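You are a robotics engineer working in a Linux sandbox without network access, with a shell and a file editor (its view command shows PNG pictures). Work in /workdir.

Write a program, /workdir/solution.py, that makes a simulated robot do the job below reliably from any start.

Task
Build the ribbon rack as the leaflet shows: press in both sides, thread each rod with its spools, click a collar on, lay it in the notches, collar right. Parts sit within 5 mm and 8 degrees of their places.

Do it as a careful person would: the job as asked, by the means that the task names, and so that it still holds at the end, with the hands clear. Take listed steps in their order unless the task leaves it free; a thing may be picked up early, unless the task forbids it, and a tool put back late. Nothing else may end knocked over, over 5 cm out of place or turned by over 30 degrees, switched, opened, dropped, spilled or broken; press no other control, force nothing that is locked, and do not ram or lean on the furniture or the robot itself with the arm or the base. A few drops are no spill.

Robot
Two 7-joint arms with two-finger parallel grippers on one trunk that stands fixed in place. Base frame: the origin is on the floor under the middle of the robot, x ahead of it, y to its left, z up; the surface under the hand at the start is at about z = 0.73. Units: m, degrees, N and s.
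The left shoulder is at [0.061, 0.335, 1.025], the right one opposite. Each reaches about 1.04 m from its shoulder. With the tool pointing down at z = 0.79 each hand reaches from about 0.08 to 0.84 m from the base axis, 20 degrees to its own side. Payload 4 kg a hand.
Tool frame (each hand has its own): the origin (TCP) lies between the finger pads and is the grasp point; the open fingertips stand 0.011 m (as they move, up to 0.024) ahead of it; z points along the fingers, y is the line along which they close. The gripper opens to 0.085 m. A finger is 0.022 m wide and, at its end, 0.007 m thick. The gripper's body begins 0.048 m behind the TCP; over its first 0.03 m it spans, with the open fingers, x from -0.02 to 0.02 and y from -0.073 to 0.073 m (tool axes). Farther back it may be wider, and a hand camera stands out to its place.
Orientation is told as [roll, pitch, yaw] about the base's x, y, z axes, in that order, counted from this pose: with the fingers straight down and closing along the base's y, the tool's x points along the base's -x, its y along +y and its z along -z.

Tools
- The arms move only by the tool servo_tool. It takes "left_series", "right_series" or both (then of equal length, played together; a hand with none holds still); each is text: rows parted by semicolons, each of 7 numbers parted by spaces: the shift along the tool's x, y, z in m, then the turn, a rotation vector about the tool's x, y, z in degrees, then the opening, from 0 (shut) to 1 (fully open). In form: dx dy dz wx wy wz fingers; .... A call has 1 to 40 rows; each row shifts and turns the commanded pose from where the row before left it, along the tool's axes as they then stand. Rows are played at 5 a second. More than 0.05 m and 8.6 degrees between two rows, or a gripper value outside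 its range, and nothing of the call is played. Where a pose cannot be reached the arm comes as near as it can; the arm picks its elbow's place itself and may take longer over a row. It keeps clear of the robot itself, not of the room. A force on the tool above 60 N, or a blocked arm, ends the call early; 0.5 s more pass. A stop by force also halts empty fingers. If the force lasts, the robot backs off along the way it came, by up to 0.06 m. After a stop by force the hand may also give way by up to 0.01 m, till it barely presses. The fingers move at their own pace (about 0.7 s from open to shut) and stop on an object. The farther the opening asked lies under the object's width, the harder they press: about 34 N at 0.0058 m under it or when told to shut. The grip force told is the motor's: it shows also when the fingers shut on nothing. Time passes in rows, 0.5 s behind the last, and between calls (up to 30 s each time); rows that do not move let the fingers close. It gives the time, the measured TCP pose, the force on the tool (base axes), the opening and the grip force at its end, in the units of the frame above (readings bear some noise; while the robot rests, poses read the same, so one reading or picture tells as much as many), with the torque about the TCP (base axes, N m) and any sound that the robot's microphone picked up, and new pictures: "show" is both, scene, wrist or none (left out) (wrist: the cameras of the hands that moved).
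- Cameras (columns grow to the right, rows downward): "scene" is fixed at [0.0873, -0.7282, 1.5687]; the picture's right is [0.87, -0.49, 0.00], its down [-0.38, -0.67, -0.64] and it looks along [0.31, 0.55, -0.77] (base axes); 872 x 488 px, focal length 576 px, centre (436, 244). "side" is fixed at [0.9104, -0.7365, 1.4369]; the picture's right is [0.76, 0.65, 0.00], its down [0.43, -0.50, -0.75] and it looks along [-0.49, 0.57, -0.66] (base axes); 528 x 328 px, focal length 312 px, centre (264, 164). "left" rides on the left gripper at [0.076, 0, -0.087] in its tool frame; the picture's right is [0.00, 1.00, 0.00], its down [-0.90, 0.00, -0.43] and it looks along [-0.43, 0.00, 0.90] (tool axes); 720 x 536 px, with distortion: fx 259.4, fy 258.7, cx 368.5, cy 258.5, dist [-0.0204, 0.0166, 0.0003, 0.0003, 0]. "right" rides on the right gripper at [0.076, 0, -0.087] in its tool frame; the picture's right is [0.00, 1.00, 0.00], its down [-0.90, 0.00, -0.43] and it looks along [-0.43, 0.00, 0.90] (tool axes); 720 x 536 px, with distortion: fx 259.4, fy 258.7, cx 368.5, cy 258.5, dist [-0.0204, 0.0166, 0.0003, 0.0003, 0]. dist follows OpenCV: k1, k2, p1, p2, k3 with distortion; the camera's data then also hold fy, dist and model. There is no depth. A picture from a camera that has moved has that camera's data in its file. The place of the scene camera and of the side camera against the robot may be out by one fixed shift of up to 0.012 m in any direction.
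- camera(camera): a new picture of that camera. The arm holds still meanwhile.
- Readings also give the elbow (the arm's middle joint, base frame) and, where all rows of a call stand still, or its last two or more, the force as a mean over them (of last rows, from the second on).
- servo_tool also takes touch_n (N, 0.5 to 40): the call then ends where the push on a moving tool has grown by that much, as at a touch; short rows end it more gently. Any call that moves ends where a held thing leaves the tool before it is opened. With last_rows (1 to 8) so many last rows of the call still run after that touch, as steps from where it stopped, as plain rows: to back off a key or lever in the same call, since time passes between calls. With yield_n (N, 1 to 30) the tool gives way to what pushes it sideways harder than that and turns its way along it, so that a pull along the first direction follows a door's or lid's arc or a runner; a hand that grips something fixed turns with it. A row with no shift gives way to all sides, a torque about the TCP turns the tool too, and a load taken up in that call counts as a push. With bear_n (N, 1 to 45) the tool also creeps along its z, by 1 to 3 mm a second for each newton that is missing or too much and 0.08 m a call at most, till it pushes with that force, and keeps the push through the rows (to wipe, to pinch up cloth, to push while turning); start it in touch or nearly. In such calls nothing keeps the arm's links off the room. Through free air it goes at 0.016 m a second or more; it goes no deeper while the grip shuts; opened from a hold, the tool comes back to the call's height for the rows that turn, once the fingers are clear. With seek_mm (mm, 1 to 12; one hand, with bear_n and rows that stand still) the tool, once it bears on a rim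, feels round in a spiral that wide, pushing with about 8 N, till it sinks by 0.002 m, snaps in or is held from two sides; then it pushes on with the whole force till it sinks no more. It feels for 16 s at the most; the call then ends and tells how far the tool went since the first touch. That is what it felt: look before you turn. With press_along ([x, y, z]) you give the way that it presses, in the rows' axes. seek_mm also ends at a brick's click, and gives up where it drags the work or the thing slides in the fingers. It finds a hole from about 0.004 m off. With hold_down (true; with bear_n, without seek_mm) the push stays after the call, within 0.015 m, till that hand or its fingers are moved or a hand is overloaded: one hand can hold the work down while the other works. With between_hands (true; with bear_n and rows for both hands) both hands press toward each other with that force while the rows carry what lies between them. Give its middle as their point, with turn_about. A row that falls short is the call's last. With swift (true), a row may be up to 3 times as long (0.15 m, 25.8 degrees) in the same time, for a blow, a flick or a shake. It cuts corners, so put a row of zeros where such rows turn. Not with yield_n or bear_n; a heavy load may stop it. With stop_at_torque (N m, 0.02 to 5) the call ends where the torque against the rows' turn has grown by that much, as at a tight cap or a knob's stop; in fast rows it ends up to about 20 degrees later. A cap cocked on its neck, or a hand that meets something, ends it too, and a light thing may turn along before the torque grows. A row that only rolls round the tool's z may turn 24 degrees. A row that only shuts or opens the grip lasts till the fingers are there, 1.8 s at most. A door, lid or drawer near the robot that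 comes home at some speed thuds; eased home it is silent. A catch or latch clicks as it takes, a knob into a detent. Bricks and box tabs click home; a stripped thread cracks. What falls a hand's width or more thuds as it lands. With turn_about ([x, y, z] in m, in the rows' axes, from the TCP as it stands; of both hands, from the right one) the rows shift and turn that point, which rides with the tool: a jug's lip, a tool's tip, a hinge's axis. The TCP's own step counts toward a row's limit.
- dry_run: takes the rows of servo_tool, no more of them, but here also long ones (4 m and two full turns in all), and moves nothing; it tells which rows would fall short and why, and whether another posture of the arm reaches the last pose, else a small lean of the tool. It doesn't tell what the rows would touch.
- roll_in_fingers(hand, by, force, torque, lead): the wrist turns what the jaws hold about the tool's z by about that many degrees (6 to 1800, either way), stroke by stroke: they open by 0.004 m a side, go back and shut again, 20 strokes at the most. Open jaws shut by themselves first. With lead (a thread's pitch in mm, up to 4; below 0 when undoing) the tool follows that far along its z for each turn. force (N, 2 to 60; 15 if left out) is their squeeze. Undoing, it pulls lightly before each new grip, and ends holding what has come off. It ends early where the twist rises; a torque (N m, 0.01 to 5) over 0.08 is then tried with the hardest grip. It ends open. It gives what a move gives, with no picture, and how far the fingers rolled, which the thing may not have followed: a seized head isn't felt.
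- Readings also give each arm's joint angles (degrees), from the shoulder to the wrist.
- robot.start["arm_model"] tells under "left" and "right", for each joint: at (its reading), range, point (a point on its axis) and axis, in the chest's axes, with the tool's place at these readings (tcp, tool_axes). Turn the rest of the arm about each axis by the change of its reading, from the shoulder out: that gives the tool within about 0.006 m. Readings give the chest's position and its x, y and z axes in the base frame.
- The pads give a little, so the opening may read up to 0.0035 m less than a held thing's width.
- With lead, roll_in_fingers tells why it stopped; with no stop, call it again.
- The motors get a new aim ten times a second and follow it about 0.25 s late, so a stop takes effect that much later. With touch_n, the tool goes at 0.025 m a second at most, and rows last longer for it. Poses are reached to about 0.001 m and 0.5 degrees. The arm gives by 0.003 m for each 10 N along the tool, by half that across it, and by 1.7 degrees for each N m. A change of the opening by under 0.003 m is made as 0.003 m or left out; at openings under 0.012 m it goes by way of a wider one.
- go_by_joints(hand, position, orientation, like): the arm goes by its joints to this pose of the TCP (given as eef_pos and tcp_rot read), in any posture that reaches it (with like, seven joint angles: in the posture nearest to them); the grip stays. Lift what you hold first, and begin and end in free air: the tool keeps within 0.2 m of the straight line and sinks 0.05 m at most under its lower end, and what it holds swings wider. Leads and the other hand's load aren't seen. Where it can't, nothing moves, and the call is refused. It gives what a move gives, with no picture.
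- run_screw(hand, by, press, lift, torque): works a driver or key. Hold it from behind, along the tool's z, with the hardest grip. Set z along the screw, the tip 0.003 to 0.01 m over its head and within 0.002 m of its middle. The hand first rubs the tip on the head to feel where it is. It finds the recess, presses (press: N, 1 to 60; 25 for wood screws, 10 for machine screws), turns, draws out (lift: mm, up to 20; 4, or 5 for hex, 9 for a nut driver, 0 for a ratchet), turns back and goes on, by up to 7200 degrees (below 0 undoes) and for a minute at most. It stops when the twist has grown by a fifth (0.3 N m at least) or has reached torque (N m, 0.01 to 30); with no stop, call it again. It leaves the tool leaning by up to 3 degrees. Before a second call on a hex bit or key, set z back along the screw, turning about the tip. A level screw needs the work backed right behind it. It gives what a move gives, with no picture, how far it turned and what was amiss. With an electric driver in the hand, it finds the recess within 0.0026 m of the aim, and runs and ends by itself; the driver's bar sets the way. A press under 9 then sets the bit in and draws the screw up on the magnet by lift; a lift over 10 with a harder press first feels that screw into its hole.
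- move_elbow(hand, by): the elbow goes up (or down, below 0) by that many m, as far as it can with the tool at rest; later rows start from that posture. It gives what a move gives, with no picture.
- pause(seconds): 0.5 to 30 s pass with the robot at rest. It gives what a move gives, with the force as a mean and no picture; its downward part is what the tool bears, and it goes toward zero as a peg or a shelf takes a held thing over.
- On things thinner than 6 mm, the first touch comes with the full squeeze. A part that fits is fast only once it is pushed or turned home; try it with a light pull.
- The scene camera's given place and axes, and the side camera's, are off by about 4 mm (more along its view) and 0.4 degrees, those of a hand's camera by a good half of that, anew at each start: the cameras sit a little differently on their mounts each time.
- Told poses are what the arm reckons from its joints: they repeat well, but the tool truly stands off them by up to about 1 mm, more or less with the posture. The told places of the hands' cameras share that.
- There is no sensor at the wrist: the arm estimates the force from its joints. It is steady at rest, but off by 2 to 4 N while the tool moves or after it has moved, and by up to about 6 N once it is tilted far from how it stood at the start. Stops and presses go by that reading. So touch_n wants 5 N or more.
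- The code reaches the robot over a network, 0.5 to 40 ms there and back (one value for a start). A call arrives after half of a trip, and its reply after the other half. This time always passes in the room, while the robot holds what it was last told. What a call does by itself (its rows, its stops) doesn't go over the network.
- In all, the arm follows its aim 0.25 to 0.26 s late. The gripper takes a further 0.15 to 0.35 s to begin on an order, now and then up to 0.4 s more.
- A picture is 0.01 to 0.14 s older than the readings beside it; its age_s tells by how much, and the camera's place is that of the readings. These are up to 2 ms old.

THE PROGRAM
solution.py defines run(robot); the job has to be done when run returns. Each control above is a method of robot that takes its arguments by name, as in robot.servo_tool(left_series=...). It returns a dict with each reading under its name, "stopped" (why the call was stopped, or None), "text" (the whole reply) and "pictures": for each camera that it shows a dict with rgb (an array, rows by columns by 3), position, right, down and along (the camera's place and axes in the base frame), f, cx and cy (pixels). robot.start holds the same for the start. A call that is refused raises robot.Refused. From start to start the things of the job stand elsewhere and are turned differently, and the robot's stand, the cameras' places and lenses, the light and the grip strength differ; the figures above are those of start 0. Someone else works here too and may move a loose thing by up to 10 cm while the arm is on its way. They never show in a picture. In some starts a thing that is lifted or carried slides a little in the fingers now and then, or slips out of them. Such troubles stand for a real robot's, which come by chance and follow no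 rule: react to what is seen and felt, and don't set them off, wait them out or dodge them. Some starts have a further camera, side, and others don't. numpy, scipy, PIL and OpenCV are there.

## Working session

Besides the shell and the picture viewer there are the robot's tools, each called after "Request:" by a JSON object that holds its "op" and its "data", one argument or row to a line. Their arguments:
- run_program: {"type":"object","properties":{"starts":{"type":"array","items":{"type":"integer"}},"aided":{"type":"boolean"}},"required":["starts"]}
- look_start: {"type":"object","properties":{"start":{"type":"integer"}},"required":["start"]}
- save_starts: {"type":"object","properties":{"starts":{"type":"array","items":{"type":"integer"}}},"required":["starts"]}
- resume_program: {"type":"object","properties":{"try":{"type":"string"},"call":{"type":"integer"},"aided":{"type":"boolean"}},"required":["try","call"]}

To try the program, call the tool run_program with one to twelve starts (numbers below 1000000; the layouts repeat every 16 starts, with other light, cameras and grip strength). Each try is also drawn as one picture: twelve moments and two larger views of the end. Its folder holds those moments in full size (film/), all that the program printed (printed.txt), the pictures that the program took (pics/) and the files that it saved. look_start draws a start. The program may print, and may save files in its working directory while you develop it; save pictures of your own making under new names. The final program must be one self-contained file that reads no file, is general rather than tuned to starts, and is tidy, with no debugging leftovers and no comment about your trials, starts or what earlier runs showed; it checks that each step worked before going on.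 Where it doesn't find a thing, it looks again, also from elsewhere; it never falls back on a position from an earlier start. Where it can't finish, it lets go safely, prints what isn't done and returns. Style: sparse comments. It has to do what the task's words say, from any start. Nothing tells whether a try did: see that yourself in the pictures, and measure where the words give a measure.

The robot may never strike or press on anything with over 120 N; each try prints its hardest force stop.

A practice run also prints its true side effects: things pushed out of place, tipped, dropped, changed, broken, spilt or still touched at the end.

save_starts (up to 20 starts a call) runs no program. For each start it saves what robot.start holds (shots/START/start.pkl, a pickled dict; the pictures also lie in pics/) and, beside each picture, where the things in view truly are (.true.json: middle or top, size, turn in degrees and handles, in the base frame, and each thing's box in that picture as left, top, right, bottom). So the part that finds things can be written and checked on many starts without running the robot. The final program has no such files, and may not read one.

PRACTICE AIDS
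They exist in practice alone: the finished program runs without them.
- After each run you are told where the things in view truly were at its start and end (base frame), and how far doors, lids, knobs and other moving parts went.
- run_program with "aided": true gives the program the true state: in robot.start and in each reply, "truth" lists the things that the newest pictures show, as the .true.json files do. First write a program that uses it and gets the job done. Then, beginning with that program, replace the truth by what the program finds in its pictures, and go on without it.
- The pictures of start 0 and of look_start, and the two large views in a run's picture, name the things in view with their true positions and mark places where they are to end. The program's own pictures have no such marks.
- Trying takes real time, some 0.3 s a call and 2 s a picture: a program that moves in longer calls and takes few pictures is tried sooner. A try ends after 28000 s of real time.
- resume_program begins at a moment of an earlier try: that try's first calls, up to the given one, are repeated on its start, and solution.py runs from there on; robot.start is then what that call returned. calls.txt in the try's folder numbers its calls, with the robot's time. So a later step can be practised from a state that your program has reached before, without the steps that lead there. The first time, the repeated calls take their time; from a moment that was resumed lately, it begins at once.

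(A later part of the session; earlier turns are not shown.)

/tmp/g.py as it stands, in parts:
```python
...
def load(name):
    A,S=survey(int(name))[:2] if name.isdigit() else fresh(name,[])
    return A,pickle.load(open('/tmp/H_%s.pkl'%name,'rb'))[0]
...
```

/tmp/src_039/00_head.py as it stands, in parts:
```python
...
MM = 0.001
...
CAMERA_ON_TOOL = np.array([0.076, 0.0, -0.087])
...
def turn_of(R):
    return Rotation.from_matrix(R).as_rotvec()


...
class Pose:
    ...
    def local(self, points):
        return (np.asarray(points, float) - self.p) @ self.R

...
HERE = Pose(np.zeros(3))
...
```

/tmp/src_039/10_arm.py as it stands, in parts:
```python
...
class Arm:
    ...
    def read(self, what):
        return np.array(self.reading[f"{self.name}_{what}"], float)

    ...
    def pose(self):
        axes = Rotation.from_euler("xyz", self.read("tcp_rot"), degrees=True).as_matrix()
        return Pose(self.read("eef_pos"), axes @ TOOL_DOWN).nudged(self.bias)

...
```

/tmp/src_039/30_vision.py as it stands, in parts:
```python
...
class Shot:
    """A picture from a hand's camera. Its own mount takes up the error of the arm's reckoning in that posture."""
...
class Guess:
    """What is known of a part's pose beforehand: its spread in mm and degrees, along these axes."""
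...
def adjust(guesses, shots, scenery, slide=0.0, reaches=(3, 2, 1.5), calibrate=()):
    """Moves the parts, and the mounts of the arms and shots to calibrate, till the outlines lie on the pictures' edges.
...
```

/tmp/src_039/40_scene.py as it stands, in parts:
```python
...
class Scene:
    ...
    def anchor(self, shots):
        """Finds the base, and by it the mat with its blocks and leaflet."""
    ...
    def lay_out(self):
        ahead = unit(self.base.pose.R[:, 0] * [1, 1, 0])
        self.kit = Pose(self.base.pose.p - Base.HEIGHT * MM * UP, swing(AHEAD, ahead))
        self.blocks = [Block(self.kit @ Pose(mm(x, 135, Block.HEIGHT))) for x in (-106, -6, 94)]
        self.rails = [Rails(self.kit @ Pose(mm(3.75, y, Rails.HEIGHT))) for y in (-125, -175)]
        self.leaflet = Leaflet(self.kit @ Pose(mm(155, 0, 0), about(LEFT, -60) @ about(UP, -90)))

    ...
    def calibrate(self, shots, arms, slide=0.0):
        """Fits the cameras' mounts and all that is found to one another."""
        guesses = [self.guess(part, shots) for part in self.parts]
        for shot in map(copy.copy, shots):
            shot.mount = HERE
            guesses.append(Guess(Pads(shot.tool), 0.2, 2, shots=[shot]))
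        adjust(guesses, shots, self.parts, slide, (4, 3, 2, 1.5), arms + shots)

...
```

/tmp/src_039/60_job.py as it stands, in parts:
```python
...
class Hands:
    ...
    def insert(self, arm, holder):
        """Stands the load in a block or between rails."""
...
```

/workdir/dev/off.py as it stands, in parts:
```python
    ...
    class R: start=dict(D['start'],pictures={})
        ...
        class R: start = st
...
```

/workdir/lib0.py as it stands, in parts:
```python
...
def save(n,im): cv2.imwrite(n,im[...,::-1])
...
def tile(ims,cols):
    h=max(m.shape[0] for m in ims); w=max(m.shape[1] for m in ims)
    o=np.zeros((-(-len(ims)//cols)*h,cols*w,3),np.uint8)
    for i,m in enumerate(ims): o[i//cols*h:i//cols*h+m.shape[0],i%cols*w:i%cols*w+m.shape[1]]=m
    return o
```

Request:
{"op": "run_program", "data": {
  "starts": [124,125,126,127,128,129,130,131,132,133]
}}

```text
start 124: the program ran to its end; ended at 856 s after 488 calls; force stops 0; side effects: none; picture: runs/039_start124/film.png
truly, at the start (base frame, m): spool rod middle [0.519, -0.015, 0.815], turned -90.0 degrees; red ribbon spool middle [0.571, -0.406, 0.75], turned -55.0 degrees; gold ribbon spool middle [0.614, 0.205, 0.75], turned -90.0 degrees; green ribbon spool middle [0.596, -0.533, 0.75], turned -47.0 degrees; white ribbon spool middle [0.761, 0.13, 0.75], turned 64.0 degrees; spool rod middle [0.715, -0.044, 0.751], turned -126.0 degrees; blue ribbon spool middle [0.525, 0.166, 0.75], turned 47.0 degrees; white ribbon spool middle [0.51, -0.554, 0.75], turned -178.0 degrees; pink ribbon spool middle [0.499, 0.261, 0.75], turned 59.0 degrees; red ribbon spool middle [0.72, 0.228, 0.75], turned 95.0 degrees; spool rod middle [0.719, -0.015, 0.815], turned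 -90.0 degrees; green ribbon spool middle [0.614, 0.12, 0.75], turned -90.0 degrees; pink ribbon spool middle [0.452, -0.389, 0.75], turned 92.0 degrees; gold ribbon spool middle [0.712, -0.572, 0.75], turned 5.0 degrees; blue ribbon spool middle [0.709, -0.4, 0.75], turned -90.0 degrees; stepped rack side middle [0.629, -0.275, 0.787], turned -90.0 degrees
truly, at the end (base frame, m): spool rod middle [0.692, -0.148, 0.829], turned -180.0 degrees; red ribbon spool middle [0.63, -0.181, 0.812], turned 0.0 degrees; gold ribbon spool middle [0.568, -0.136, 0.796], turned -180.0 degrees; green ribbon spool middle [0.692, -0.113, 0.828], turned 0.0 degrees; white ribbon spool middle [0.63, -0.137, 0.812], turned 0.0 degrees; spool rod middle [0.63, -0.15, 0.813], turned 0.0 degrees; blue ribbon spool middle [0.63, -0.114, 0.812], turned 180.0 degrees; white ribbon spool middle [0.568, -0.18, 0.796], turned 0.0 degrees; pink ribbon spool middle [0.692, -0.136, 0.828], turned 0.0 degrees; red ribbon spool middle [0.568, -0.113, 0.796], turned -180.0 degrees; spool rod middle [0.568, -0.149, 0.797], turned 0.0 degrees; green ribbon spool middle [0.568, -0.158, 0.796], turned -180.0 degrees; pink ribbon spool middle [0.63, -0.159, 0.812], turned 180.0 degrees; gold ribbon spool middle [0.692, -0.158, 0.828], turned 0.0 degrees; blue ribbon spool middle [0.692, -0.18, 0.828], turned -180.0 degrees; stepped rack side middle [0.63, -0.087, 0.795], turned -90.0 degrees

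start 125: the program ran to its end; ended at 915 s after 504 calls; force stops 0; side effects: none; picture: runs/039_start125/film.png
truly, at the start (base frame, m): spool rod middle [0.511, 0.018, 0.811], turned 65.0 degrees; red ribbon spool middle [0.564, -0.35, 0.75], turned -90.0 degrees; gold ribbon spool middle [0.564, 0.255, 0.75], turned -90.0 degrees; green ribbon spool middle [0.541, -0.426, 0.75], turned -124.0 degrees; white ribbon spool middle [0.74, 0.197, 0.75], turned -136.0 degrees; spool rod middle [0.569, 0.035, 0.815], turned -90.0 degrees; blue ribbon spool middle [0.469, 0.17, 0.75], turned -90.0 degrees; white ribbon spool middle [0.419, -0.463, 0.75], turned -19.0 degrees; pink ribbon spool middle [0.466, 0.348, 0.748], turned -174.0 degrees; red ribbon spool middle [0.703, 0.331, 0.75], turned -142.0 degrees; spool rod middle [0.669, 0.035, 0.815], turned -90.0 degrees; green ribbon spool middle [0.564, 0.17, 0.75], turned -90.0 degrees; pink ribbon spool middle [0.438, -0.332, 0.75], turned -157.0 degrees; gold ribbon spool middle [0.64, -0.419, 0.75], turned 15.0 degrees; blue ribbon spool middle [0.659, -0.35, 0.75], turned -90.0 degrees; stepped rack side middle [0.579, -0.225, 0.787], turned -90.0 degrees
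truly, at the end (base frame, m): spool rod middle [0.64, -0.1, 0.829], turned -180.0 degrees; red ribbon spool middle [0.517, -0.065, 0.796], turned 0.0 degrees; gold ribbon spool middle [0.64, -0.109, 0.828], turned 0.0 degrees; green ribbon spool middle [0.517, -0.109, 0.796], turned 0.0 degrees; white ribbon spool middle [0.578, -0.087, 0.812], turned 180.0 degrees; spool rod middle [0.578, -0.099, 0.813], turned 0.0 degrees; blue ribbon spool middle [0.64, -0.131, 0.828], turned 0.0 degrees; white ribbon spool middle [0.517, -0.132, 0.796], turned 0.0 degrees; pink ribbon spool middle [0.64, -0.087, 0.828], turned 0.0 degrees; red ribbon spool middle [0.578, -0.131, 0.812], turned 180.0 degrees; spool rod middle [0.517, -0.1, 0.797], turned 0.0 degrees; green ribbon spool middle [0.64, -0.064, 0.828], turned 0.0 degrees; pink ribbon spool middle [0.578, -0.108, 0.812], turned 180.0 degrees; gold ribbon spool middle [0.517, -0.086, 0.796], turned -179.0 degrees; blue ribbon spool middle [0.578, -0.064, 0.812], turned 0.0 degrees; stepped rack side middle [0.578, -0.038, 0.795], turned -90.0 degrees

start 126: the program ran to its end; ended at 900 s after 482 calls; force stops 0; side effects: none; picture: runs/039_start126/film.png
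truly, at the start (base frame, m): spool rod middle [0.446, -0.081, 0.765], turned -138.0 degrees; red ribbon spool middle [0.464, -0.4, 0.75], turned -90.0 degrees; gold ribbon spool middle [0.461, 0.229, 0.75], turned 10.0 degrees; green ribbon spool middle [0.445, -0.561, 0.75], turned 136.0 degrees; white ribbon spool middle [0.668, 0.126, 0.75], turned -178.0 degrees; spool rod middle [0.469, -0.014, 0.815], turned -91.0 degrees; blue ribbon spool middle [0.369, 0.12, 0.75], turned -90.0 degrees; white ribbon spool middle [0.298, -0.474, 0.75], turned -117.0 degrees; pink ribbon spool middle [0.369, 0.205, 0.75], turned -90.0 degrees; red ribbon spool middle [0.565, 0.28, 0.75], turned -123.0 degrees; spool rod middle [0.475, -0.041, 0.766], turned -40.0 degrees; green ribbon spool middle [0.464, 0.12, 0.75], turned -90.0 degrees; pink ribbon spool middle [0.355, -0.386, 0.75], turned -69.0 degrees; gold ribbon spool middle [0.558, -0.57, 0.75], turned -178.0 degrees; blue ribbon spool middle [0.581, -0.393, 0.75], turned -75.0 degrees; stepped rack side middle [0.479, -0.275, 0.787], turned -90.0 degrees
truly, at the end (base frame, m): spool rod middle [0.418, -0.149, 0.797], turned 0.0 degrees; red ribbon spool middle [0.418, -0.114, 0.796], turned 0.0 degrees; gold ribbon spool middle [0.418, -0.136, 0.796], turned 0.0 degrees; green ribbon spool middle [0.418, -0.158, 0.796], turned 180.0 degrees; white ribbon spool middle [0.48, -0.136, 0.812], turned -180.0 degrees; spool rod middle [0.48, -0.149, 0.813], turned 0.0 degrees; blue ribbon spool middle [0.542, -0.182, 0.828], turned 0.0 degrees; white ribbon spool middle [0.418, -0.181, 0.796], turned 180.0 degrees; pink ribbon spool middle [0.542, -0.137, 0.828], turned 0.0 degrees; red ribbon spool middle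 [0.48, -0.18, 0.812], turned 0.0 degrees; spool rod middle [0.542, -0.15, 0.829], turned 0.0 degrees; green ribbon spool middle [0.541, -0.115, 0.828], turned 0.0 degrees; pink ribbon spool middle [0.48, -0.159, 0.812], turned 0.0 degrees; gold ribbon spool middle [0.542, -0.159, 0.828], turned 0.0 degrees; blue ribbon spool middle [0.48, -0.114, 0.812], turned 0.0 degrees; stepped rack side middle [0.48, -0.088, 0.795], turned -90.0 degrees

start 127: the program ran to its end; ended at 995 s after 546 calls; force stops 0; side effects: none; picture: runs/039_start127/film.png
truly, at the start (base frame, m): spool rod middle [0.562, 0.132, 0.751], turned -84.0 degrees; red ribbon spool middle [0.563, -0.292, 0.75], turned -6.0 degrees; gold ribbon spool middle [0.564, 0.305, 0.75], turned -90.0 degrees; green ribbon spool middle [0.593, -0.467, 0.75], turned 104.0 degrees; white ribbon spool middle [0.736, 0.225, 0.75], turned -89.0 degrees; spool rod middle [0.666, 0.038, 0.759], turned 75.0 degrees; blue ribbon spool middle [0.469, 0.22, 0.75], turned -90.0 degrees; white ribbon spool middle [0.505, -0.458, 0.75], turned 84.0 degrees; pink ribbon spool middle [0.436, 0.293, 0.75], turned 34.0 degrees; red ribbon spool middle [0.707, 0.319, 0.75], turned 1.0 degrees; spool rod middle [0.669, 0.085, 0.815], turned -90.0 degrees; green ribbon spool middle [0.55, 0.231, 0.75], turned 8.0 degrees; pink ribbon spool middle [0.457, -0.356, 0.75], turned -30.0 degrees; gold ribbon spool middle [0.706, -0.464, 0.75], turned 153.0 degrees; blue ribbon spool middle [0.726, -0.314, 0.75], turned 178.0 degrees; stepped rack side middle [0.579, -0.175, 0.787], turned -90.0 degrees
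truly, at the end (base frame, m): spool rod middle [0.591, -0.048, 0.813], turned -3.0 degrees; red ribbon spool middle [0.531, -0.009, 0.796], turned -3.0 degrees; gold ribbon spool middle [0.53, -0.031, 0.796], turned 177.0 degrees; green ribbon spool middle [0.655, -0.019, 0.828], turned -3.0 degrees; white ribbon spool middle [0.592, -0.035, 0.812], turned -3.0 degrees; spool rod middle [0.653, -0.054, 0.829], turned -3.0 degrees; blue ribbon spool middle [0.593, -0.012, 0.812], turned -3.0 degrees; white ribbon spool middle [0.527, -0.076, 0.796], turned 177.0 degrees; pink ribbon spool middle [0.654, -0.041, 0.828], turned 177.0 degrees; red ribbon spool middle [0.59, -0.079, 0.812], turned 177.0 degrees; spool rod middle [0.529, -0.045, 0.797], turned -3.0 degrees; green ribbon spool middle [0.529, -0.054, 0.796], turned -3.0 degrees; pink ribbon spool middle [0.591, -0.057, 0.812], turned 177.0 degrees; gold ribbon spool middle [0.652, -0.063, 0.828], turned -3.0 degrees; blue ribbon spool middle [0.651, -0.085, 0.828], turned -3.0 degrees; stepped rack side middle [0.594, 0.013, 0.795], turned -93.0 degrees

start 128: the program ran to its end; ended at 927 s after 508 calls; force stops 0; side effects: none; picture: runs/039_start128/film.png
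truly, at the start (base frame, m): spool rod middle [0.455, -0.018, 0.811], turned 141.0 degrees; red ribbon spool middle [0.481, -0.388, 0.75], turned -80.0 degrees; gold ribbon spool middle [0.514, 0.205, 0.75], turned -90.0 degrees; green ribbon spool middle [0.499, -0.501, 0.75], turned -68.0 degrees; white ribbon spool middle [0.67, 0.106, 0.75], turned -86.0 degrees; spool rod middle [0.515, -0.015, 0.816], turned -90.0 degrees; blue ribbon spool middle [0.419, 0.12, 0.75], turned -90.0 degrees; white ribbon spool middle [0.407, -0.539, 0.75], turned 93.0 degrees; pink ribbon spool middle [0.399, 0.287, 0.75], turned 99.0 degrees; red ribbon spool middle [0.691, 0.238, 0.75], turned 144.0 degrees; spool rod middle [0.559, -0.013, 0.802], turned 135.0 degrees; green ribbon spool middle [0.514, 0.12, 0.75], turned -90.0 degrees; pink ribbon spool middle [0.348, -0.382, 0.75], turned 157.0 degrees; gold ribbon spool middle [0.616, -0.51, 0.75], turned -109.0 degrees; blue ribbon spool middle [0.641, -0.407, 0.75], turned 169.0 degrees; stepped rack side middle [0.529, -0.275, 0.787], turned -90.0 degrees
truly, at the end (base frame, m): spool rod middle [0.586, -0.152, 0.829], turned -2.0 degrees; red ribbon spool middle [0.464, -0.114, 0.796], turned -2.0 degrees; gold ribbon spool middle [0.463, -0.136, 0.796], turned -2.0 degrees; green ribbon spool middle [0.462, -0.159, 0.796], turned -2.0 degrees; white ribbon spool middle [0.525, -0.137, 0.812], turned -2.0 degrees; spool rod middle [0.524, -0.15, 0.813], turned -2.0 degrees; blue ribbon spool middle [0.526, -0.114, 0.812], turned -2.0 degrees; white ribbon spool middle [0.462, -0.181, 0.796], turned 178.0 degrees; pink ribbon spool middle [0.587, -0.139, 0.828], turned -2.0 degrees; red ribbon spool middle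 [0.523, -0.181, 0.812], turned 178.0 degrees; spool rod middle [0.463, -0.149, 0.797], turned 178.0 degrees; green ribbon spool middle [0.588, -0.117, 0.828], turned -2.0 degrees; pink ribbon spool middle [0.524, -0.159, 0.812], turned 178.0 degrees; gold ribbon spool middle [0.586, -0.161, 0.828], turned 178.0 degrees; blue ribbon spool middle [0.585, -0.183, 0.828], turned -2.0 degrees; stepped rack side middle [0.523, -0.211, 0.795], turned -92.0 degrees

start 129: the program ran to its end; ended at 927 s after 512 calls; force stops 0; side effects: none; picture: runs/039_start129/film.png
truly, at the start (base frame, m): spool rod middle [0.401, 0.08, 0.811], turned -26.0 degrees; red ribbon spool middle [0.439, -0.31, 0.75], turned 85.0 degrees; gold ribbon spool middle [0.464, 0.305, 0.75], turned -90.0 degrees; green ribbon spool middle [0.442, -0.483, 0.75], turned -22.0 degrees; white ribbon spool middle [0.536, 0.231, 0.75], turned 11.0 degrees; spool rod middle [0.469, 0.085, 0.815], turned -90.0 degrees; blue ribbon spool middle [0.369, 0.22, 0.75], turned -90.0 degrees; white ribbon spool middle [0.299, -0.452, 0.75], turned 173.0 degrees; pink ribbon spool middle [0.391, 0.296, 0.75], turned -177.0 degrees; red ribbon spool middle [0.658, 0.272, 0.75], turned -37.0 degrees; spool rod middle [0.637, 0.095, 0.796], turned -93.0 degrees; green ribbon spool middle [0.464, 0.22, 0.75], turned -90.0 degrees; pink ribbon spool middle [0.344, -0.336, 0.75], turned -168.0 degrees; gold ribbon spool middle [0.572, -0.453, 0.75], turned 44.0 degrees; blue ribbon spool middle [0.6, -0.341, 0.75], turned -125.0 degrees; stepped rack side middle [0.479, -0.175, 0.787], turned -90.0 degrees
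truly, at the end (base frame, m): spool rod middle [0.543, -0.049, 0.829], turned -180.0 degrees; red ribbon spool middle [0.418, -0.013, 0.796], turned -180.0 degrees; gold ribbon spool middle [0.543, -0.058, 0.828], turned 0.0 degrees; green ribbon spool middle [0.418, -0.058, 0.796], turned -180.0 degrees; white ribbon spool middle [0.481, -0.036, 0.812], turned 0.0 degrees; spool rod middle [0.481, -0.048, 0.813], turned 0.0 degrees; blue ribbon spool middle [0.543, -0.081, 0.828], turned 0.0 degrees; white ribbon spool middle [0.418, -0.081, 0.796], turned 0.0 degrees; pink ribbon spool middle [0.543, -0.036, 0.828], turned 0.0 degrees; red ribbon spool middle [0.481, -0.08, 0.812], turned 0.0 degrees; spool rod middle [0.418, -0.049, 0.797], turned -180.0 degrees; green ribbon spool middle [0.542, -0.014, 0.828], turned 0.0 degrees; pink ribbon spool middle [0.481, -0.058, 0.812], turned -180.0 degrees; gold ribbon spool middle [0.418, -0.036, 0.796], turned -180.0 degrees; blue ribbon spool middle [0.481, -0.013, 0.812], turned 0.0 degrees; stepped rack side middle [0.48, 0.013, 0.795], turned -90.0 degrees

start 130: the program ran to its end; ended at 1079 s after 585 calls; force stops 0; side effects: none; picture: runs/039_start130/film.png
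truly, at the start (base frame, m): spool rod middle [0.421, 0.278, 0.764], turned 44.0 degrees; red ribbon spool middle [0.514, -0.2, 0.75], turned -90.0 degrees; gold ribbon spool middle [0.514, 0.405, 0.75], turned -90.0 degrees; green ribbon spool middle [0.506, -0.357, 0.75], turned 81.0 degrees; white ribbon spool middle [0.613, 0.365, 0.75], turned 167.0 degrees; spool rod middle [0.611, 0.219, 0.751], turned -62.0 degrees; blue ribbon spool middle [0.426, 0.314, 0.75], turned -128.0 degrees; white ribbon spool middle [0.371, -0.327, 0.75], turned 49.0 degrees; pink ribbon spool middle [0.418, 0.481, 0.75], turned 124.0 degrees; red ribbon spool middle [0.689, 0.415, 0.75], turned -26.0 degrees; spool rod middle [0.619, 0.185, 0.815], turned -91.0 degrees; green ribbon spool middle [0.514, 0.32, 0.75], turned -90.0 degrees; pink ribbon spool middle [0.366, -0.191, 0.75], turned 117.0 degrees; gold ribbon spool middle [0.62, -0.331, 0.75], turned -55.0 degrees; blue ribbon spool middle [0.586, -0.23, 0.75], turned -111.0 degrees; stepped rack side middle [0.529, -0.075, 0.787], turned -90.0 degrees
truly, at the end (base frame, m): spool rod middle [0.592, 0.049, 0.829], turned -180.0 degrees; red ribbon spool middle [0.469, 0.083, 0.796], turned 0.0 degrees; gold ribbon spool middle [0.469, 0.061, 0.796], turned -180.0 degrees; green ribbon spool middle [0.469, 0.038, 0.796], turned 0.0 degrees; white ribbon spool middle [0.531, 0.06, 0.812], turned -180.0 degrees; spool rod middle [0.531, 0.047, 0.813], turned 0.0 degrees; blue ribbon spool middle [0.531, 0.083, 0.812], turned 0.0 degrees; white ribbon spool middle [0.469, 0.016, 0.796], turned 0.0 degrees; pink ribbon spool middle [0.531, 0.038, 0.812], turned -180.0 degrees; red ribbon spool middle [0.531, 0.016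, 0.812], turned 0.0 degrees; spool rod middle [0.469, 0.048, 0.797], turned -180.0 degrees; green ribbon spool middle [0.592, 0.085, 0.828], turned 0.0 degrees; pink ribbon spool middle [0.592, 0.062, 0.828], turned -180.0 degrees; gold ribbon spool middle [0.592, 0.04, 0.828], turned 0.0 degrees; blue ribbon spool middle [0.592, 0.018, 0.828], turned 0.0 degrees; stepped rack side middle [0.53, 0.111, 0.795], turned -90.0 degrees

start 131: the program ran to its end; ended at 1125 s after 603 calls; force stops 0; side effects: none; picture: runs/039_start131/film.png
truly, at the start (base frame, m): spool rod middle [0.335, 0.065, 0.811], turned -162.0 degrees; red ribbon spool middle [0.454, -0.372, 0.75], turned -110.0 degrees; gold ribbon spool middle [0.464, 0.305, 0.75], turned -90.0 degrees; green ribbon spool middle [0.451, -0.452, 0.75], turned 161.0 degrees; white ribbon spool middle [0.634, 0.212, 0.75], turned 2.0 degrees; spool rod middle [0.469, 0.085, 0.815], turned -84.0 degrees; blue ribbon spool middle [0.389, 0.256, 0.75], turned 75.0 degrees; white ribbon spool middle [0.336, -0.397, 0.75], turned -31.0 degrees; pink ribbon spool middle [0.369, 0.381, 0.75], turned 180.0 degrees; red ribbon spool middle [0.633, 0.287, 0.75], turned -46.0 degrees; spool rod middle [0.47, 0.114, 0.751], turned 67.0 degrees; green ribbon spool middle [0.461, 0.228, 0.75], turned -171.0 degrees; pink ribbon spool middle [0.369, -0.3, 0.75], turned -90.0 degrees; gold ribbon spool middle [0.588, -0.451, 0.75], turned 32.0 degrees; blue ribbon spool middle [0.64, -0.365, 0.75], turned 111.0 degrees; stepped rack side middle [0.479, -0.175, 0.787], turned -90.0 degrees
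truly, at the end (base frame, m): spool rod middle [0.541, -0.05, 0.829], turned 0.0 degrees; red ribbon spool middle [0.418, -0.013, 0.796], turned 0.0 degrees; gold ribbon spool middle [0.541, -0.059, 0.828], turned 0.0 degrees; green ribbon spool middle [0.418, -0.058, 0.796], turned -180.0 degrees; white ribbon spool middle [0.48, -0.038, 0.812], turned 0.0 degrees; spool rod middle [0.48, -0.05, 0.813], turned 0.0 degrees; blue ribbon spool middle [0.48, -0.015, 0.812], turned -180.0 degrees; white ribbon spool middle [0.418, -0.08, 0.796], turned 0.0 degrees; pink ribbon spool middle [0.541, -0.037, 0.828], turned 0.0 degrees; red ribbon spool middle [0.48, -0.082, 0.812], turned 0.0 degrees; spool rod middle [0.418, -0.048, 0.797], turned 0.0 degrees; green ribbon spool middle [0.541, -0.014, 0.828], turned 0.0 degrees; pink ribbon spool middle [0.48, -0.06, 0.812], turned 0.0 degrees; gold ribbon spool middle [0.418, -0.036, 0.796], turned -180.0 degrees; blue ribbon spool middle [0.542, -0.082, 0.828], turned 0.0 degrees; stepped rack side middle [0.48, -0.111, 0.795], turned -90.0 degrees

start 132: the program ran to its end; ended at 808 s after 452 calls; force stops 0; side effects: none; picture: runs/039_start132/film.png
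truly, at the start (base frame, m): spool rod middle [0.469, 0.085, 0.815], turned -90.0 degrees; red ribbon spool middle [0.543, -0.385, 0.75], turned 146.0 degrees; gold ribbon spool middle [0.564, 0.305, 0.75], turned -90.0 degrees; green ribbon spool middle [0.617, -0.46, 0.75], turned 85.0 degrees; white ribbon spool middle [0.687, 0.225, 0.75], turned 83.0 degrees; spool rod middle [0.569, 0.085, 0.815], turned -90.0 degrees; blue ribbon spool middle [0.469, 0.22, 0.75], turned -90.0 degrees; white ribbon spool middle [0.454, -0.467, 0.75], turned 38.0 degrees; pink ribbon spool middle [0.481, 0.371, 0.75], turned 67.0 degrees; red ribbon spool middle [0.695, 0.388, 0.75], turned -35.0 degrees; spool rod middle [0.669, 0.085, 0.815], turned -90.0 degrees; green ribbon spool middle [0.564, 0.22, 0.75], turned -90.0 degrees; pink ribbon spool middle [0.434, -0.313, 0.75], turned 121.0 degrees; gold ribbon spool middle [0.716, -0.416, 0.75], turned 141.0 degrees; blue ribbon spool middle [0.659, -0.3, 0.75], turned -90.0 degrees; stepped rack side middle [0.579, -0.175, 0.787], turned -90.0 degrees
truly, at the end (base frame, m): spool rod middle [0.641, -0.049, 0.829], turned 0.0 degrees; red ribbon spool middle [0.518, -0.013, 0.796], turned 180.0 degrees; gold ribbon spool middle [0.518, -0.036, 0.796], turned -180.0 degrees; green ribbon spool middle [0.641, -0.014, 0.828], turned 0.0 degrees; white ribbon spool middle [0.58, -0.037, 0.812], turned 179.0 degrees; spool rod middle [0.579, -0.049, 0.813], turned -1.0 degrees; blue ribbon spool middle [0.58, -0.014, 0.812], turned -1.0 degrees; white ribbon spool middle [0.518, -0.08, 0.796], turned 0.0 degrees; pink ribbon spool middle [0.641, -0.037, 0.828], turned 180.0 degrees; red ribbon spool middle [0.579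, -0.081, 0.812], turned -1.0 degrees; spool rod middle [0.518, -0.049, 0.797], turned 0.0 degrees; green ribbon spool middle [0.518, -0.058, 0.796], turned 180.0 degrees; pink ribbon spool middle [0.579, -0.059, 0.812], turned 179.0 degrees; gold ribbon spool middle [0.641, -0.058, 0.828], turned 0.0 degrees; blue ribbon spool middle [0.641, -0.081, 0.828], turned 180.0 degrees; stepped rack side middle [0.58, 0.013, 0.795], turned -90.0 degrees

start 133: the program ran to its end; ended at 957 s after 524 calls; force stops 0; side effects: none; picture: runs/039_start133/film.png
truly, at the start (base frame, m): spool rod middle [0.57, -0.042, 0.751], turned 85.0 degrees; red ribbon spool middle [0.564, -0.4, 0.75], turned -90.0 degrees; gold ribbon spool middle [0.564, 0.205, 0.75], turned -90.0 degrees; green ribbon spool middle [0.541, -0.51, 0.75], turned -89.0 degrees; white ribbon spool middle [0.733, 0.117, 0.75], turned -65.0 degrees; spool rod middle [0.569, -0.015, 0.815], turned -90.0 degrees; blue ribbon spool middle [0.469, 0.12, 0.75], turned -90.0 degrees; white ribbon spool middle [0.468, -0.537, 0.75], turned -28.0 degrees; pink ribbon spool middle [0.492, 0.203, 0.75], turned 0.0 degrees; red ribbon spool middle [0.692, 0.287, 0.75], turned 106.0 degrees; spool rod middle [0.669, -0.015, 0.815], turned -90.0 degrees; green ribbon spool middle [0.564, 0.12, 0.75], turned -90.0 degrees; pink ribbon spool middle [0.469, -0.4, 0.75], turned -90.0 degrees; gold ribbon spool middle [0.655, -0.45, 0.75], turned -136.0 degrees; blue ribbon spool middle [0.764, -0.427, 0.75], turned -21.0 degrees; stepped rack side middle [0.579, -0.275, 0.787], turned -90.0 degrees
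truly, at the end (base frame, m): spool rod middle [0.642, -0.15, 0.829], turned 0.0 degrees; red ribbon spool middle [0.519, -0.114, 0.796], turned 0.0 degrees; gold ribbon spool middle [0.519, -0.136, 0.796], turned 0.0 degrees; green ribbon spool middle [0.518, -0.159, 0.796], turned 0.0 degrees; white ribbon spool middle [0.58, -0.138, 0.812], turned 0.0 degrees; spool rod middle [0.58, -0.15, 0.813], turned 0.0 degrees; blue ribbon spool middle [0.581, -0.115, 0.812], turned 0.0 degrees; white ribbon spool middle [0.519, -0.181, 0.796], turned -180.0 degrees; pink ribbon spool middle [0.642, -0.137, 0.828], turned -180.0 degrees; red ribbon spool middle [0.581, -0.182, 0.812], turned -180.0 degrees; spool rod middle [0.518, -0.149, 0.797], turned 0.0 degrees; green ribbon spool middle [0.642, -0.114, 0.828], turned 0.0 degrees; pink ribbon spool middle [0.581, -0.16, 0.812], turned 0.0 degrees; gold ribbon spool middle [0.642, -0.159, 0.828], turned -180.0 degrees; blue ribbon spool middle [0.642, -0.181, 0.828], turned -180.0 degrees; stepped rack side middle [0.58, -0.211, 0.795], turned -90.0 degrees
```

View /workdir/runs/039_start127/film.png

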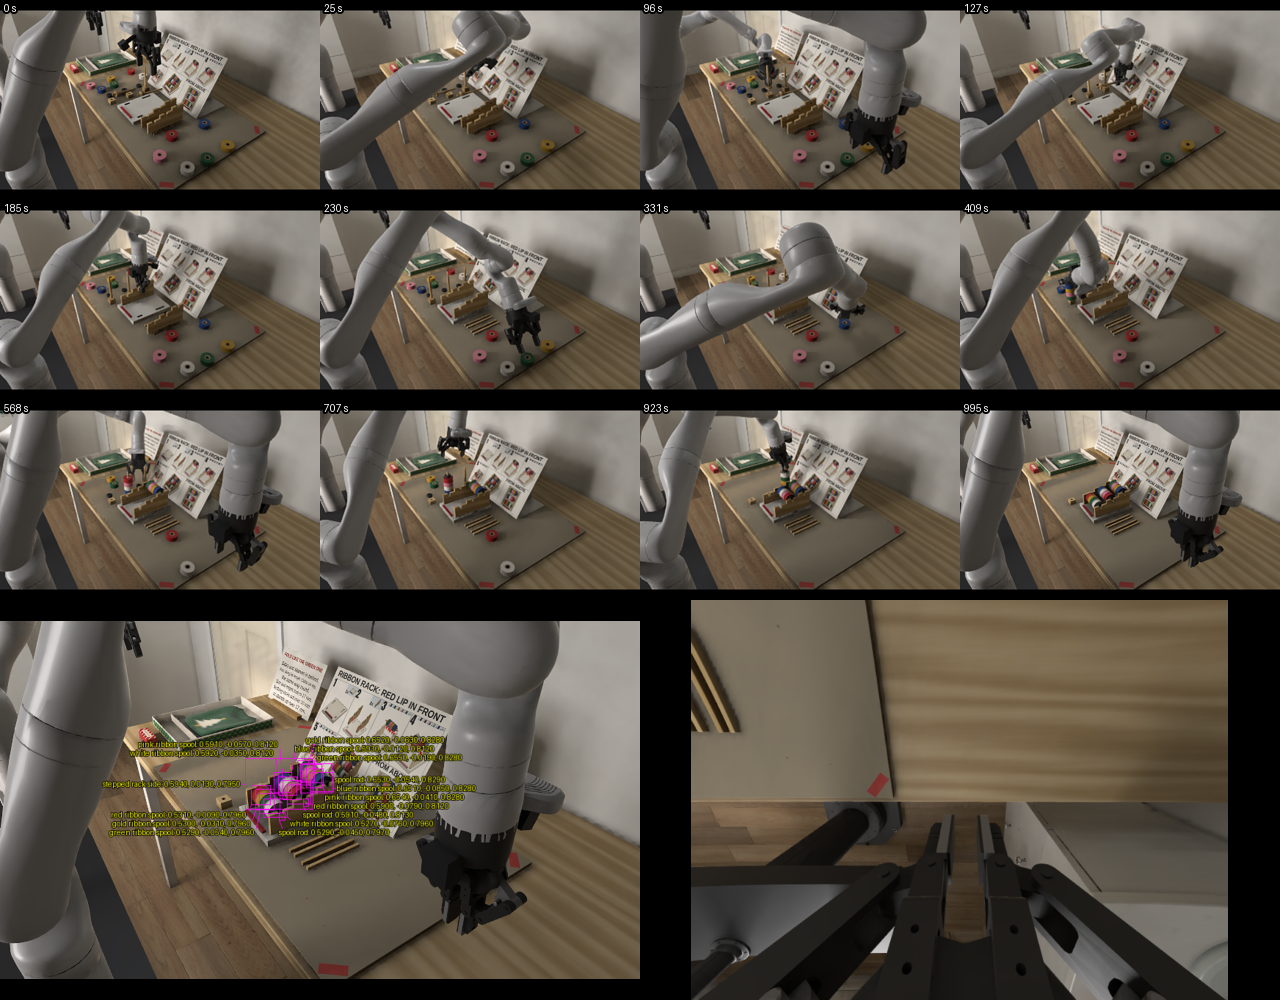

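```bash
cd /workdir && sort -n /tmp/memlog.txt | tail -1; for d in runs/039_*; do echo $d "printed: [$(cat $d/printed.txt)]" $(ls $d/pics/*.png | wc -l); done; ls runs/039_start127/pics | head -8; ls runs/039_start127/film; ls -a runs/039_start127
```

```text
2554
runs/039_start124 printed: [] 85
runs/039_start125 printed: [] 84
runs/039_start126 printed: [] 83
runs/039_start127 printed: [] 99
runs/039_start128 printed: [] 84
runs/039_start129 printed: [] 87
runs/039_start130 printed: [] 107
runs/039_start131 printed: [] 110
runs/039_start132 printed: [] 77
runs/039_start133 printed: [] 91
000_left.json
000_left.png
000_right.json
000_right.png
000_scene.json
000_scene.png
000_side.json
000_side.png
00_0s.png
01_25s.png
02_96s.png
03_127s.png
04_185s.png
05_230s.png
06_331s.png
07_409s.png
08_568s.png
09_707s.png
10_923s.png
11_995s.png
.
..
calls.txt
film
film.png
pics
printed.txt
solution.py
```

```bash
cd /workdir && export OMP_NUM_THREADS=1 OPENBLAS_NUM_THREADS=1; cat runs/039_start127/pics/005_*.json | head -40; cat > /tmp/track.py <<'E'
exec(open('/workdir/dev/off.py').read())
import json,os
from PIL import Image
run='/workdir/runs/'+sys.argv[1]
times=[l.split()[:2] for l in open(run+'/calls.txt') if 'camera' in l]
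class A: pass
def pic(f):
    p=json.load(open(f[:-4]+'.json')); p['rgb']=np.array(Image.open(f).convert('RGB')); return p
arms={}
for h in ('left','right'):
    a=arms[h]=A(); a.name=h; a.gap=0.085; a.mount=HERE
    a.lens=Pose(CAMERA_ON_TOOL,np.array([[0,1,0],[-0.903,0,-0.43],[-0.43,0,0.903]]).T)
files=[f for f in sorted(glob.glob(run+'/pics/*.png')) if not os.path.basename(f).startswith('000')]
shots=[Shot(pic(f),arms[f[:-4].split('_')[-1]]) for f in files[:10]]
W=Scene(); W.anchor(shots[:1]); W.calibrate(shots,list(arms.values()),15*MM); W.lay_out()
b=W.base
for f,t in zip(files[10:],times[10:]):
    s=Shot(pic(f),arms[f[:-4].split('_')[-1]]); old=b.pose
    sup,n=adjust([Guess(b,(8,8,0.3),(0.05,0.05,4))],[s],[],14*MM,(5,3,2,1.5))
    ok=sup[0]>0.4 and n[0]>50
    if ok: print(os.path.basename(f),*t,'%d/%d'%(sup[0]*100,n[0]),(W.kit.local(b.pose.p)*1e3)[:2].round(0),'%.1f'%np.degrees(turn_of(b.pose.R@W.kit.R.T))[2])
    else: b.pose=old
E
python3 /tmp/track.py 039_start127 > /tmp/t1.txt 2>&1 & python3 /tmp/track.py 039_start128 > /tmp/t2.txt 2>&1; wait; paste /tmp/t1.txt /tmp/t2.txt | column -t -s$'\t' | head -70
```

```text
cat: 'runs/039_start127/pics/005_*.json': No such file or directory
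bash: column: command not found
```

```bash
cd /workdir && head -60 /tmp/t1.txt; echo; head -40 /tmp/t2.txt; ls runs/039_start127/pics | sed -n '9,16p'
```

```text
Traceback (most recent call last):
  File "/tmp/track.py", line 15, in <module>
    W=Scene(); W.anchor(shots[:1]); W.calibrate(shots,list(arms.values()),15*MM); W.lay_out()
                                    ~~~~~~~~~~~^^^^^^^^^^^^^^^^^^^^^^^^^^^^^^^^^
  File "/workdir/src/40_scene.py", line 112, in calibrate
    adjust(guesses, shots, self.parts, slide, (4, 3, 2, 1.5), arms + shots)
    ~~~~~~^^^^^^^^^^^^^^^^^^^^^^^^^^^^^^^^^^^^^^^^^^^^^^^^^^^^^^^^^^^^^^^^^
  File "/workdir/src/30_vision.py", line 200, in adjust
    firmness = np.repeat(camera.MOUNT_SPREAD * vec(MM, np.pi / 180), 3) ** -2
                         ^^^^^^^^^^^^^^^^^^^
AttributeError: 'A' object has no attribute 'MOUNT_SPREAD'

Traceback (most recent call last):
  File "/tmp/track.py", line 15, in <module>
    W=Scene(); W.anchor(shots[:1]); W.calibrate(shots,list(arms.values()),15*MM); W.lay_out()
                                    ~~~~~~~~~~~^^^^^^^^^^^^^^^^^^^^^^^^^^^^^^^^^
  File "/workdir/src/40_scene.py", line 112, in calibrate
    adjust(guesses, shots, self.parts, slide, (4, 3, 2, 1.5), arms + shots)
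    ~~~~~~^^^^^^^^^^^^^^^^^^^^^^^^^^^^^^^^^^^^^^^^^^^^^^^^^^^^^^^^^^^^^^^^^
  File "/workdir/src/30_vision.py", line 200, in adjust
    firmness = np.repeat(camera.MOUNT_SPREAD * vec(MM, np.pi / 180), 3) ** -2
                         ^^^^^^^^^^^^^^^^^^^
AttributeError: 'A' object has no attribute 'MOUNT_SPREAD'
006_right.json
006_right.png
010_right.json
010_right.png
013_right.json
013_right.png
017_right.json
017_right.png
```

```bash
cd /workdir && export OMP_NUM_THREADS=1 OPENBLAS_NUM_THREADS=1; sed -i 's/^class A: pass/class A: MOUNT_SPREAD=3,0.5/' /tmp/track.py; python3 /tmp/track.py 039_start127 > /tmp/t1.txt 2>&1 & python3 /tmp/track.py 039_start128 > /tmp/t2.txt 2>&1; wait; head -50 /tmp/t1.txt; echo; head -40 /tmp/t2.txt
```

```text
046_left.png 38 82.1 92/88 [2. 2.] 0.0
055_left.png 45 96.3 76/130 [0. 2.] 0.3
062_left.png 51 106.3 83/128 [0. 1.] 0.2
068_right.png 56 118.4 96/83 [-0.  1.] 0.1
091_right.png 74 154.4 87/158 [1. 2.] 0.1
099_right.png 81 165.6 81/133 [1. 2.] -0.0
121_right.png 101 191.1 68/135 [2. 4.] 0.0
126_right.png 105 195.0 64/131 [2. 4.] 0.1
134_right.png 112 205.8 60/133 [2. 4.] 0.1
149_right.png 126 224.5 46/135 [3. 4.] -0.0
162_right.png 137 245.7 63/172 [4. 4.] -0.1
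169_right.png 143 260.1 58/165 [2. 4.] -0.1
198_right.png 169 312.8 62/172 [4. 4.] -0.1
204_right.png 175 325.2 59/165 [2. 4.] -0.1
209_right.png 179 330.8 60/56 [2. 5.] -0.0
226_right.png 195 362.5 52/78 [2. 4.] -0.2
234_right.png 202 374.1 70/107 [2. 3.] -0.1
236_right.png 204 375.7 67/125 [2. 4.] -0.1
242_right.png 210 385.4 54/160 [2. 4.] -0.1
288_right.png 253 454.1 41/164 [2. 4.] -0.1
295_right.png 259 468.5 41/159 [2. 4.] -0.1
300_left.png 264 478.0 45/69 [2. 4.] -0.0
308_left.png 271 490.0 49/172 [3. 3.] 0.0
314_left.png 277 503.2 51/172 [3. 3.] -0.0
325_left.png 287 522.6 49/172 [3. 3.] 0.0
331_left.png 293 534.8 49/172 [3. 3.] -0.1
342_left.png 303 550.9 52/172 [3. 3.] -0.0
348_left.png 309 562.1 48/170 [2. 3.] -0.0
351_left.png 312 565.9 62/53 [2. 3.] -0.2
359_left.png 319 577.1 52/165 [3. 2.] -0.2
365_left.png 325 586.2 44/168 [3. 2.] -0.2
400_left.png 358 650.5 48/134 [12.  1.] -2.6
402_left.png 360 654.3 55/134 [11.  2.] -3.4
408_left.png 366 665.5 57/140 [12.  2.] -3.3
413_left.png 370 669.1 44/171 [15.  1.] -3.4
419_left.png 376 679.7 48/172 [12. -0.] -3.0
422_left.png 379 684.4 49/161 [11.  3.] -3.4
430_right.png 387 694.5 50/119 [12.  5.] -3.3
433_right.png 390 698.2 60/172 [13.  2.] -3.3
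438_right.png 394 708.0 51/87 [12.  2.] -3.2
457_left.png 412 757.7 40/138 [12.  2.] -3.1
468_left.png 423 777.5 46/160 [13.  3.] -3.2
475_left.png 429 791.8 54/161 [12.  2.] -3.3
485_left.png 439 806.7 45/160 [12.  3.] -3.2
491_left.png 445 820.1 51/161 [12.  3.] -3.2
531_right.png 483 889.3 62/66 [12.  3.] -3.3
538_right.png 490 900.7 45/127 [12.  4.] -3.3
544_right.png 496 910.4 54/92 [12.  4.] -3.3
586_left.png 536 982.1 42/172 [12.  2.] -3.4
589_left.png 539 985.0 42/163 [11.  2.] -3.3

048_left.png 39 90.8 55/172 [ 0. -5.] -0.2
057_left.png 46 100.9 72/172 [ 5. -5.] -0.4
065_left.png 52 111.6 74/172 [ 2. -3.] -0.3
070_left.png 56 118.1 97/160 [-0.  0.] 0.0
078_left.png 63 130.0 68/159 [-0.  0.] -0.0
086_left.png 69 140.6 79/159 [0. 0.] -0.0
092_right.png 74 148.8 99/131 [-1.  1.] -0.1
100_right.png 81 161.7 78/134 [-1.  1.] 0.1
125_right.png 103 189.8 62/134 [-2.  1.] 0.0
129_right.png 107 193.9 59/157 [-2.  1.] -0.1
137_right.png 114 204.3 58/134 [-2.  1.] 0.0
167_right.png 141 237.8 44/134 [-6.  1.] -0.3
172_right.png 145 243.2 52/71 [-7.  1.] -0.1
179_right.png 152 255.8 59/172 [-9.  2.] -0.4
186_right.png 158 270.3 57/172 [-7.  2.] -0.4
216_right.png 184 326.9 59/172 [-9.  2.] -0.3
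222_right.png 190 339.3 59/172 [-7.  2.] -0.5
243_right.png 209 377.3 52/74 [-7.  1.] -0.4
251_right.png 216 388.9 62/109 [-7.  2.] -0.5
257_right.png 222 398.7 49/145 [-5.  2.] -0.5
292_right.png 254 449.7 41/132 [-6.  6.] -0.1
310_right.png 271 481.7 56/72 [-14.   0.] -0.3
320_right.png 281 499.0 45/168 [-5.  2.] -0.4
327_right.png 287 512.5 41/152 [-7.  2.] -0.5
340_left.png 299 538.7 47/172 [-4.  1.] -0.7
346_left.png 305 551.2 49/172 [-4.  2.] -0.5
357_left.png 315 571.9 42/90 [4. 2.] -1.1
366_left.png 324 590.6 48/57 [2. 1.] -0.6
374_left.png 331 601.5 49/171 [-5.  1.] -0.6
380_left.png 337 611.3 45/167 [-3.  1.] -0.6
432_left.png 386 707.2 47/160 [-4.  1.] -2.0
438_left.png 392 721.5 53/161 [-4.  1.] -2.1
495_right.png 446 830.6 66/69 [-6.  0.] -1.8
502_right.png 453 842.1 45/139 [-6.  1.] -2.0
552_left.png 501 916.4 46/172 [-5.  1.] -2.0
```

```bash
cd /workdir && sed -n '323,372p' runs/039_start127/calls.txt | awk '{printf "%s %s %s | ", $1,$2,$4} END{print ""}'; ls runs/039_start127/pics/*.png | awk -F/ '{print $4}' | awk -F_ '$1>=360 && $1<=410'; python3 - <<'E'
import glob,os,numpy as np,sys
from PIL import Image
sys.path.insert(0,'/workdir')
from lib0 import tile,save
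fs=[f for f in sorted(glob.glob('/workdir/runs/039_start127/pics/*.png')) if 365<=int(os.path.basename(f)[:3])<=402]
print([os.path.basename(f) for f in fs])
fs=fs[:4]+fs[-2:]
save('/workdir/v/x.png',tile([np.array(Image.open(f).convert('RGB')) for f in fs],2))
E
```

```text
323 584.7 servo_tool | 324 586.2 servo_tool | 325 586.2 camera | 326 587.5 servo_tool | 327 587.5 dry_run | 328 589.2 servo_tool | 329 591.6 servo_tool | 330 592.7 servo_tool | 331 593.8 servo_tool | 332 595.0 servo_tool | 333 596.1 servo_tool | 334 597.2 servo_tool | 335 598.3 servo_tool | 336 599.5 servo_tool | 337 600.6 servo_tool | 338 601.7 servo_tool | 339 603.2 servo_tool | 340 605.4 dry_run | 341 612.5 servo_tool | 342 612.5 camera | 343 614.6 servo_tool | 344 617.1 servo_tool | 345 618.8 servo_tool | 346 621.0 servo_tool | 347 621.0 dry_run | 348 629.6 servo_tool | 349 633.3 servo_tool | 350 633.3 camera | 351 637.6 servo_tool | 352 637.6 camera | 353 640.8 dry_run | 354 645.9 servo_tool | 355 645.9 camera | 356 648.5 dry_run | 357 650.5 servo_tool | 358 650.5 camera | 359 654.2 servo_tool | 360 654.3 camera | 361 658.4 servo_tool | 362 660.5 servo_tool | 363 662.2 servo_tool | 364 663.8 servo_tool | 365 665.5 servo_tool | 366 665.5 camera | 367 667.2 servo_tool | 368 667.2 dry_run | 369 669.1 servo_tool | 370 669.1 camera | 371 669.3 dry_run | 372 677.6 servo_tool | 
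365_left.png
383_left.png
392_left.png
394_left.png
397_left.png
400_left.png
402_left.png
408_left.png
['365_left.png', '383_left.png', '392_left.png', '394_left.png', '397_left.png', '400_left.png', '402_left.png']
```

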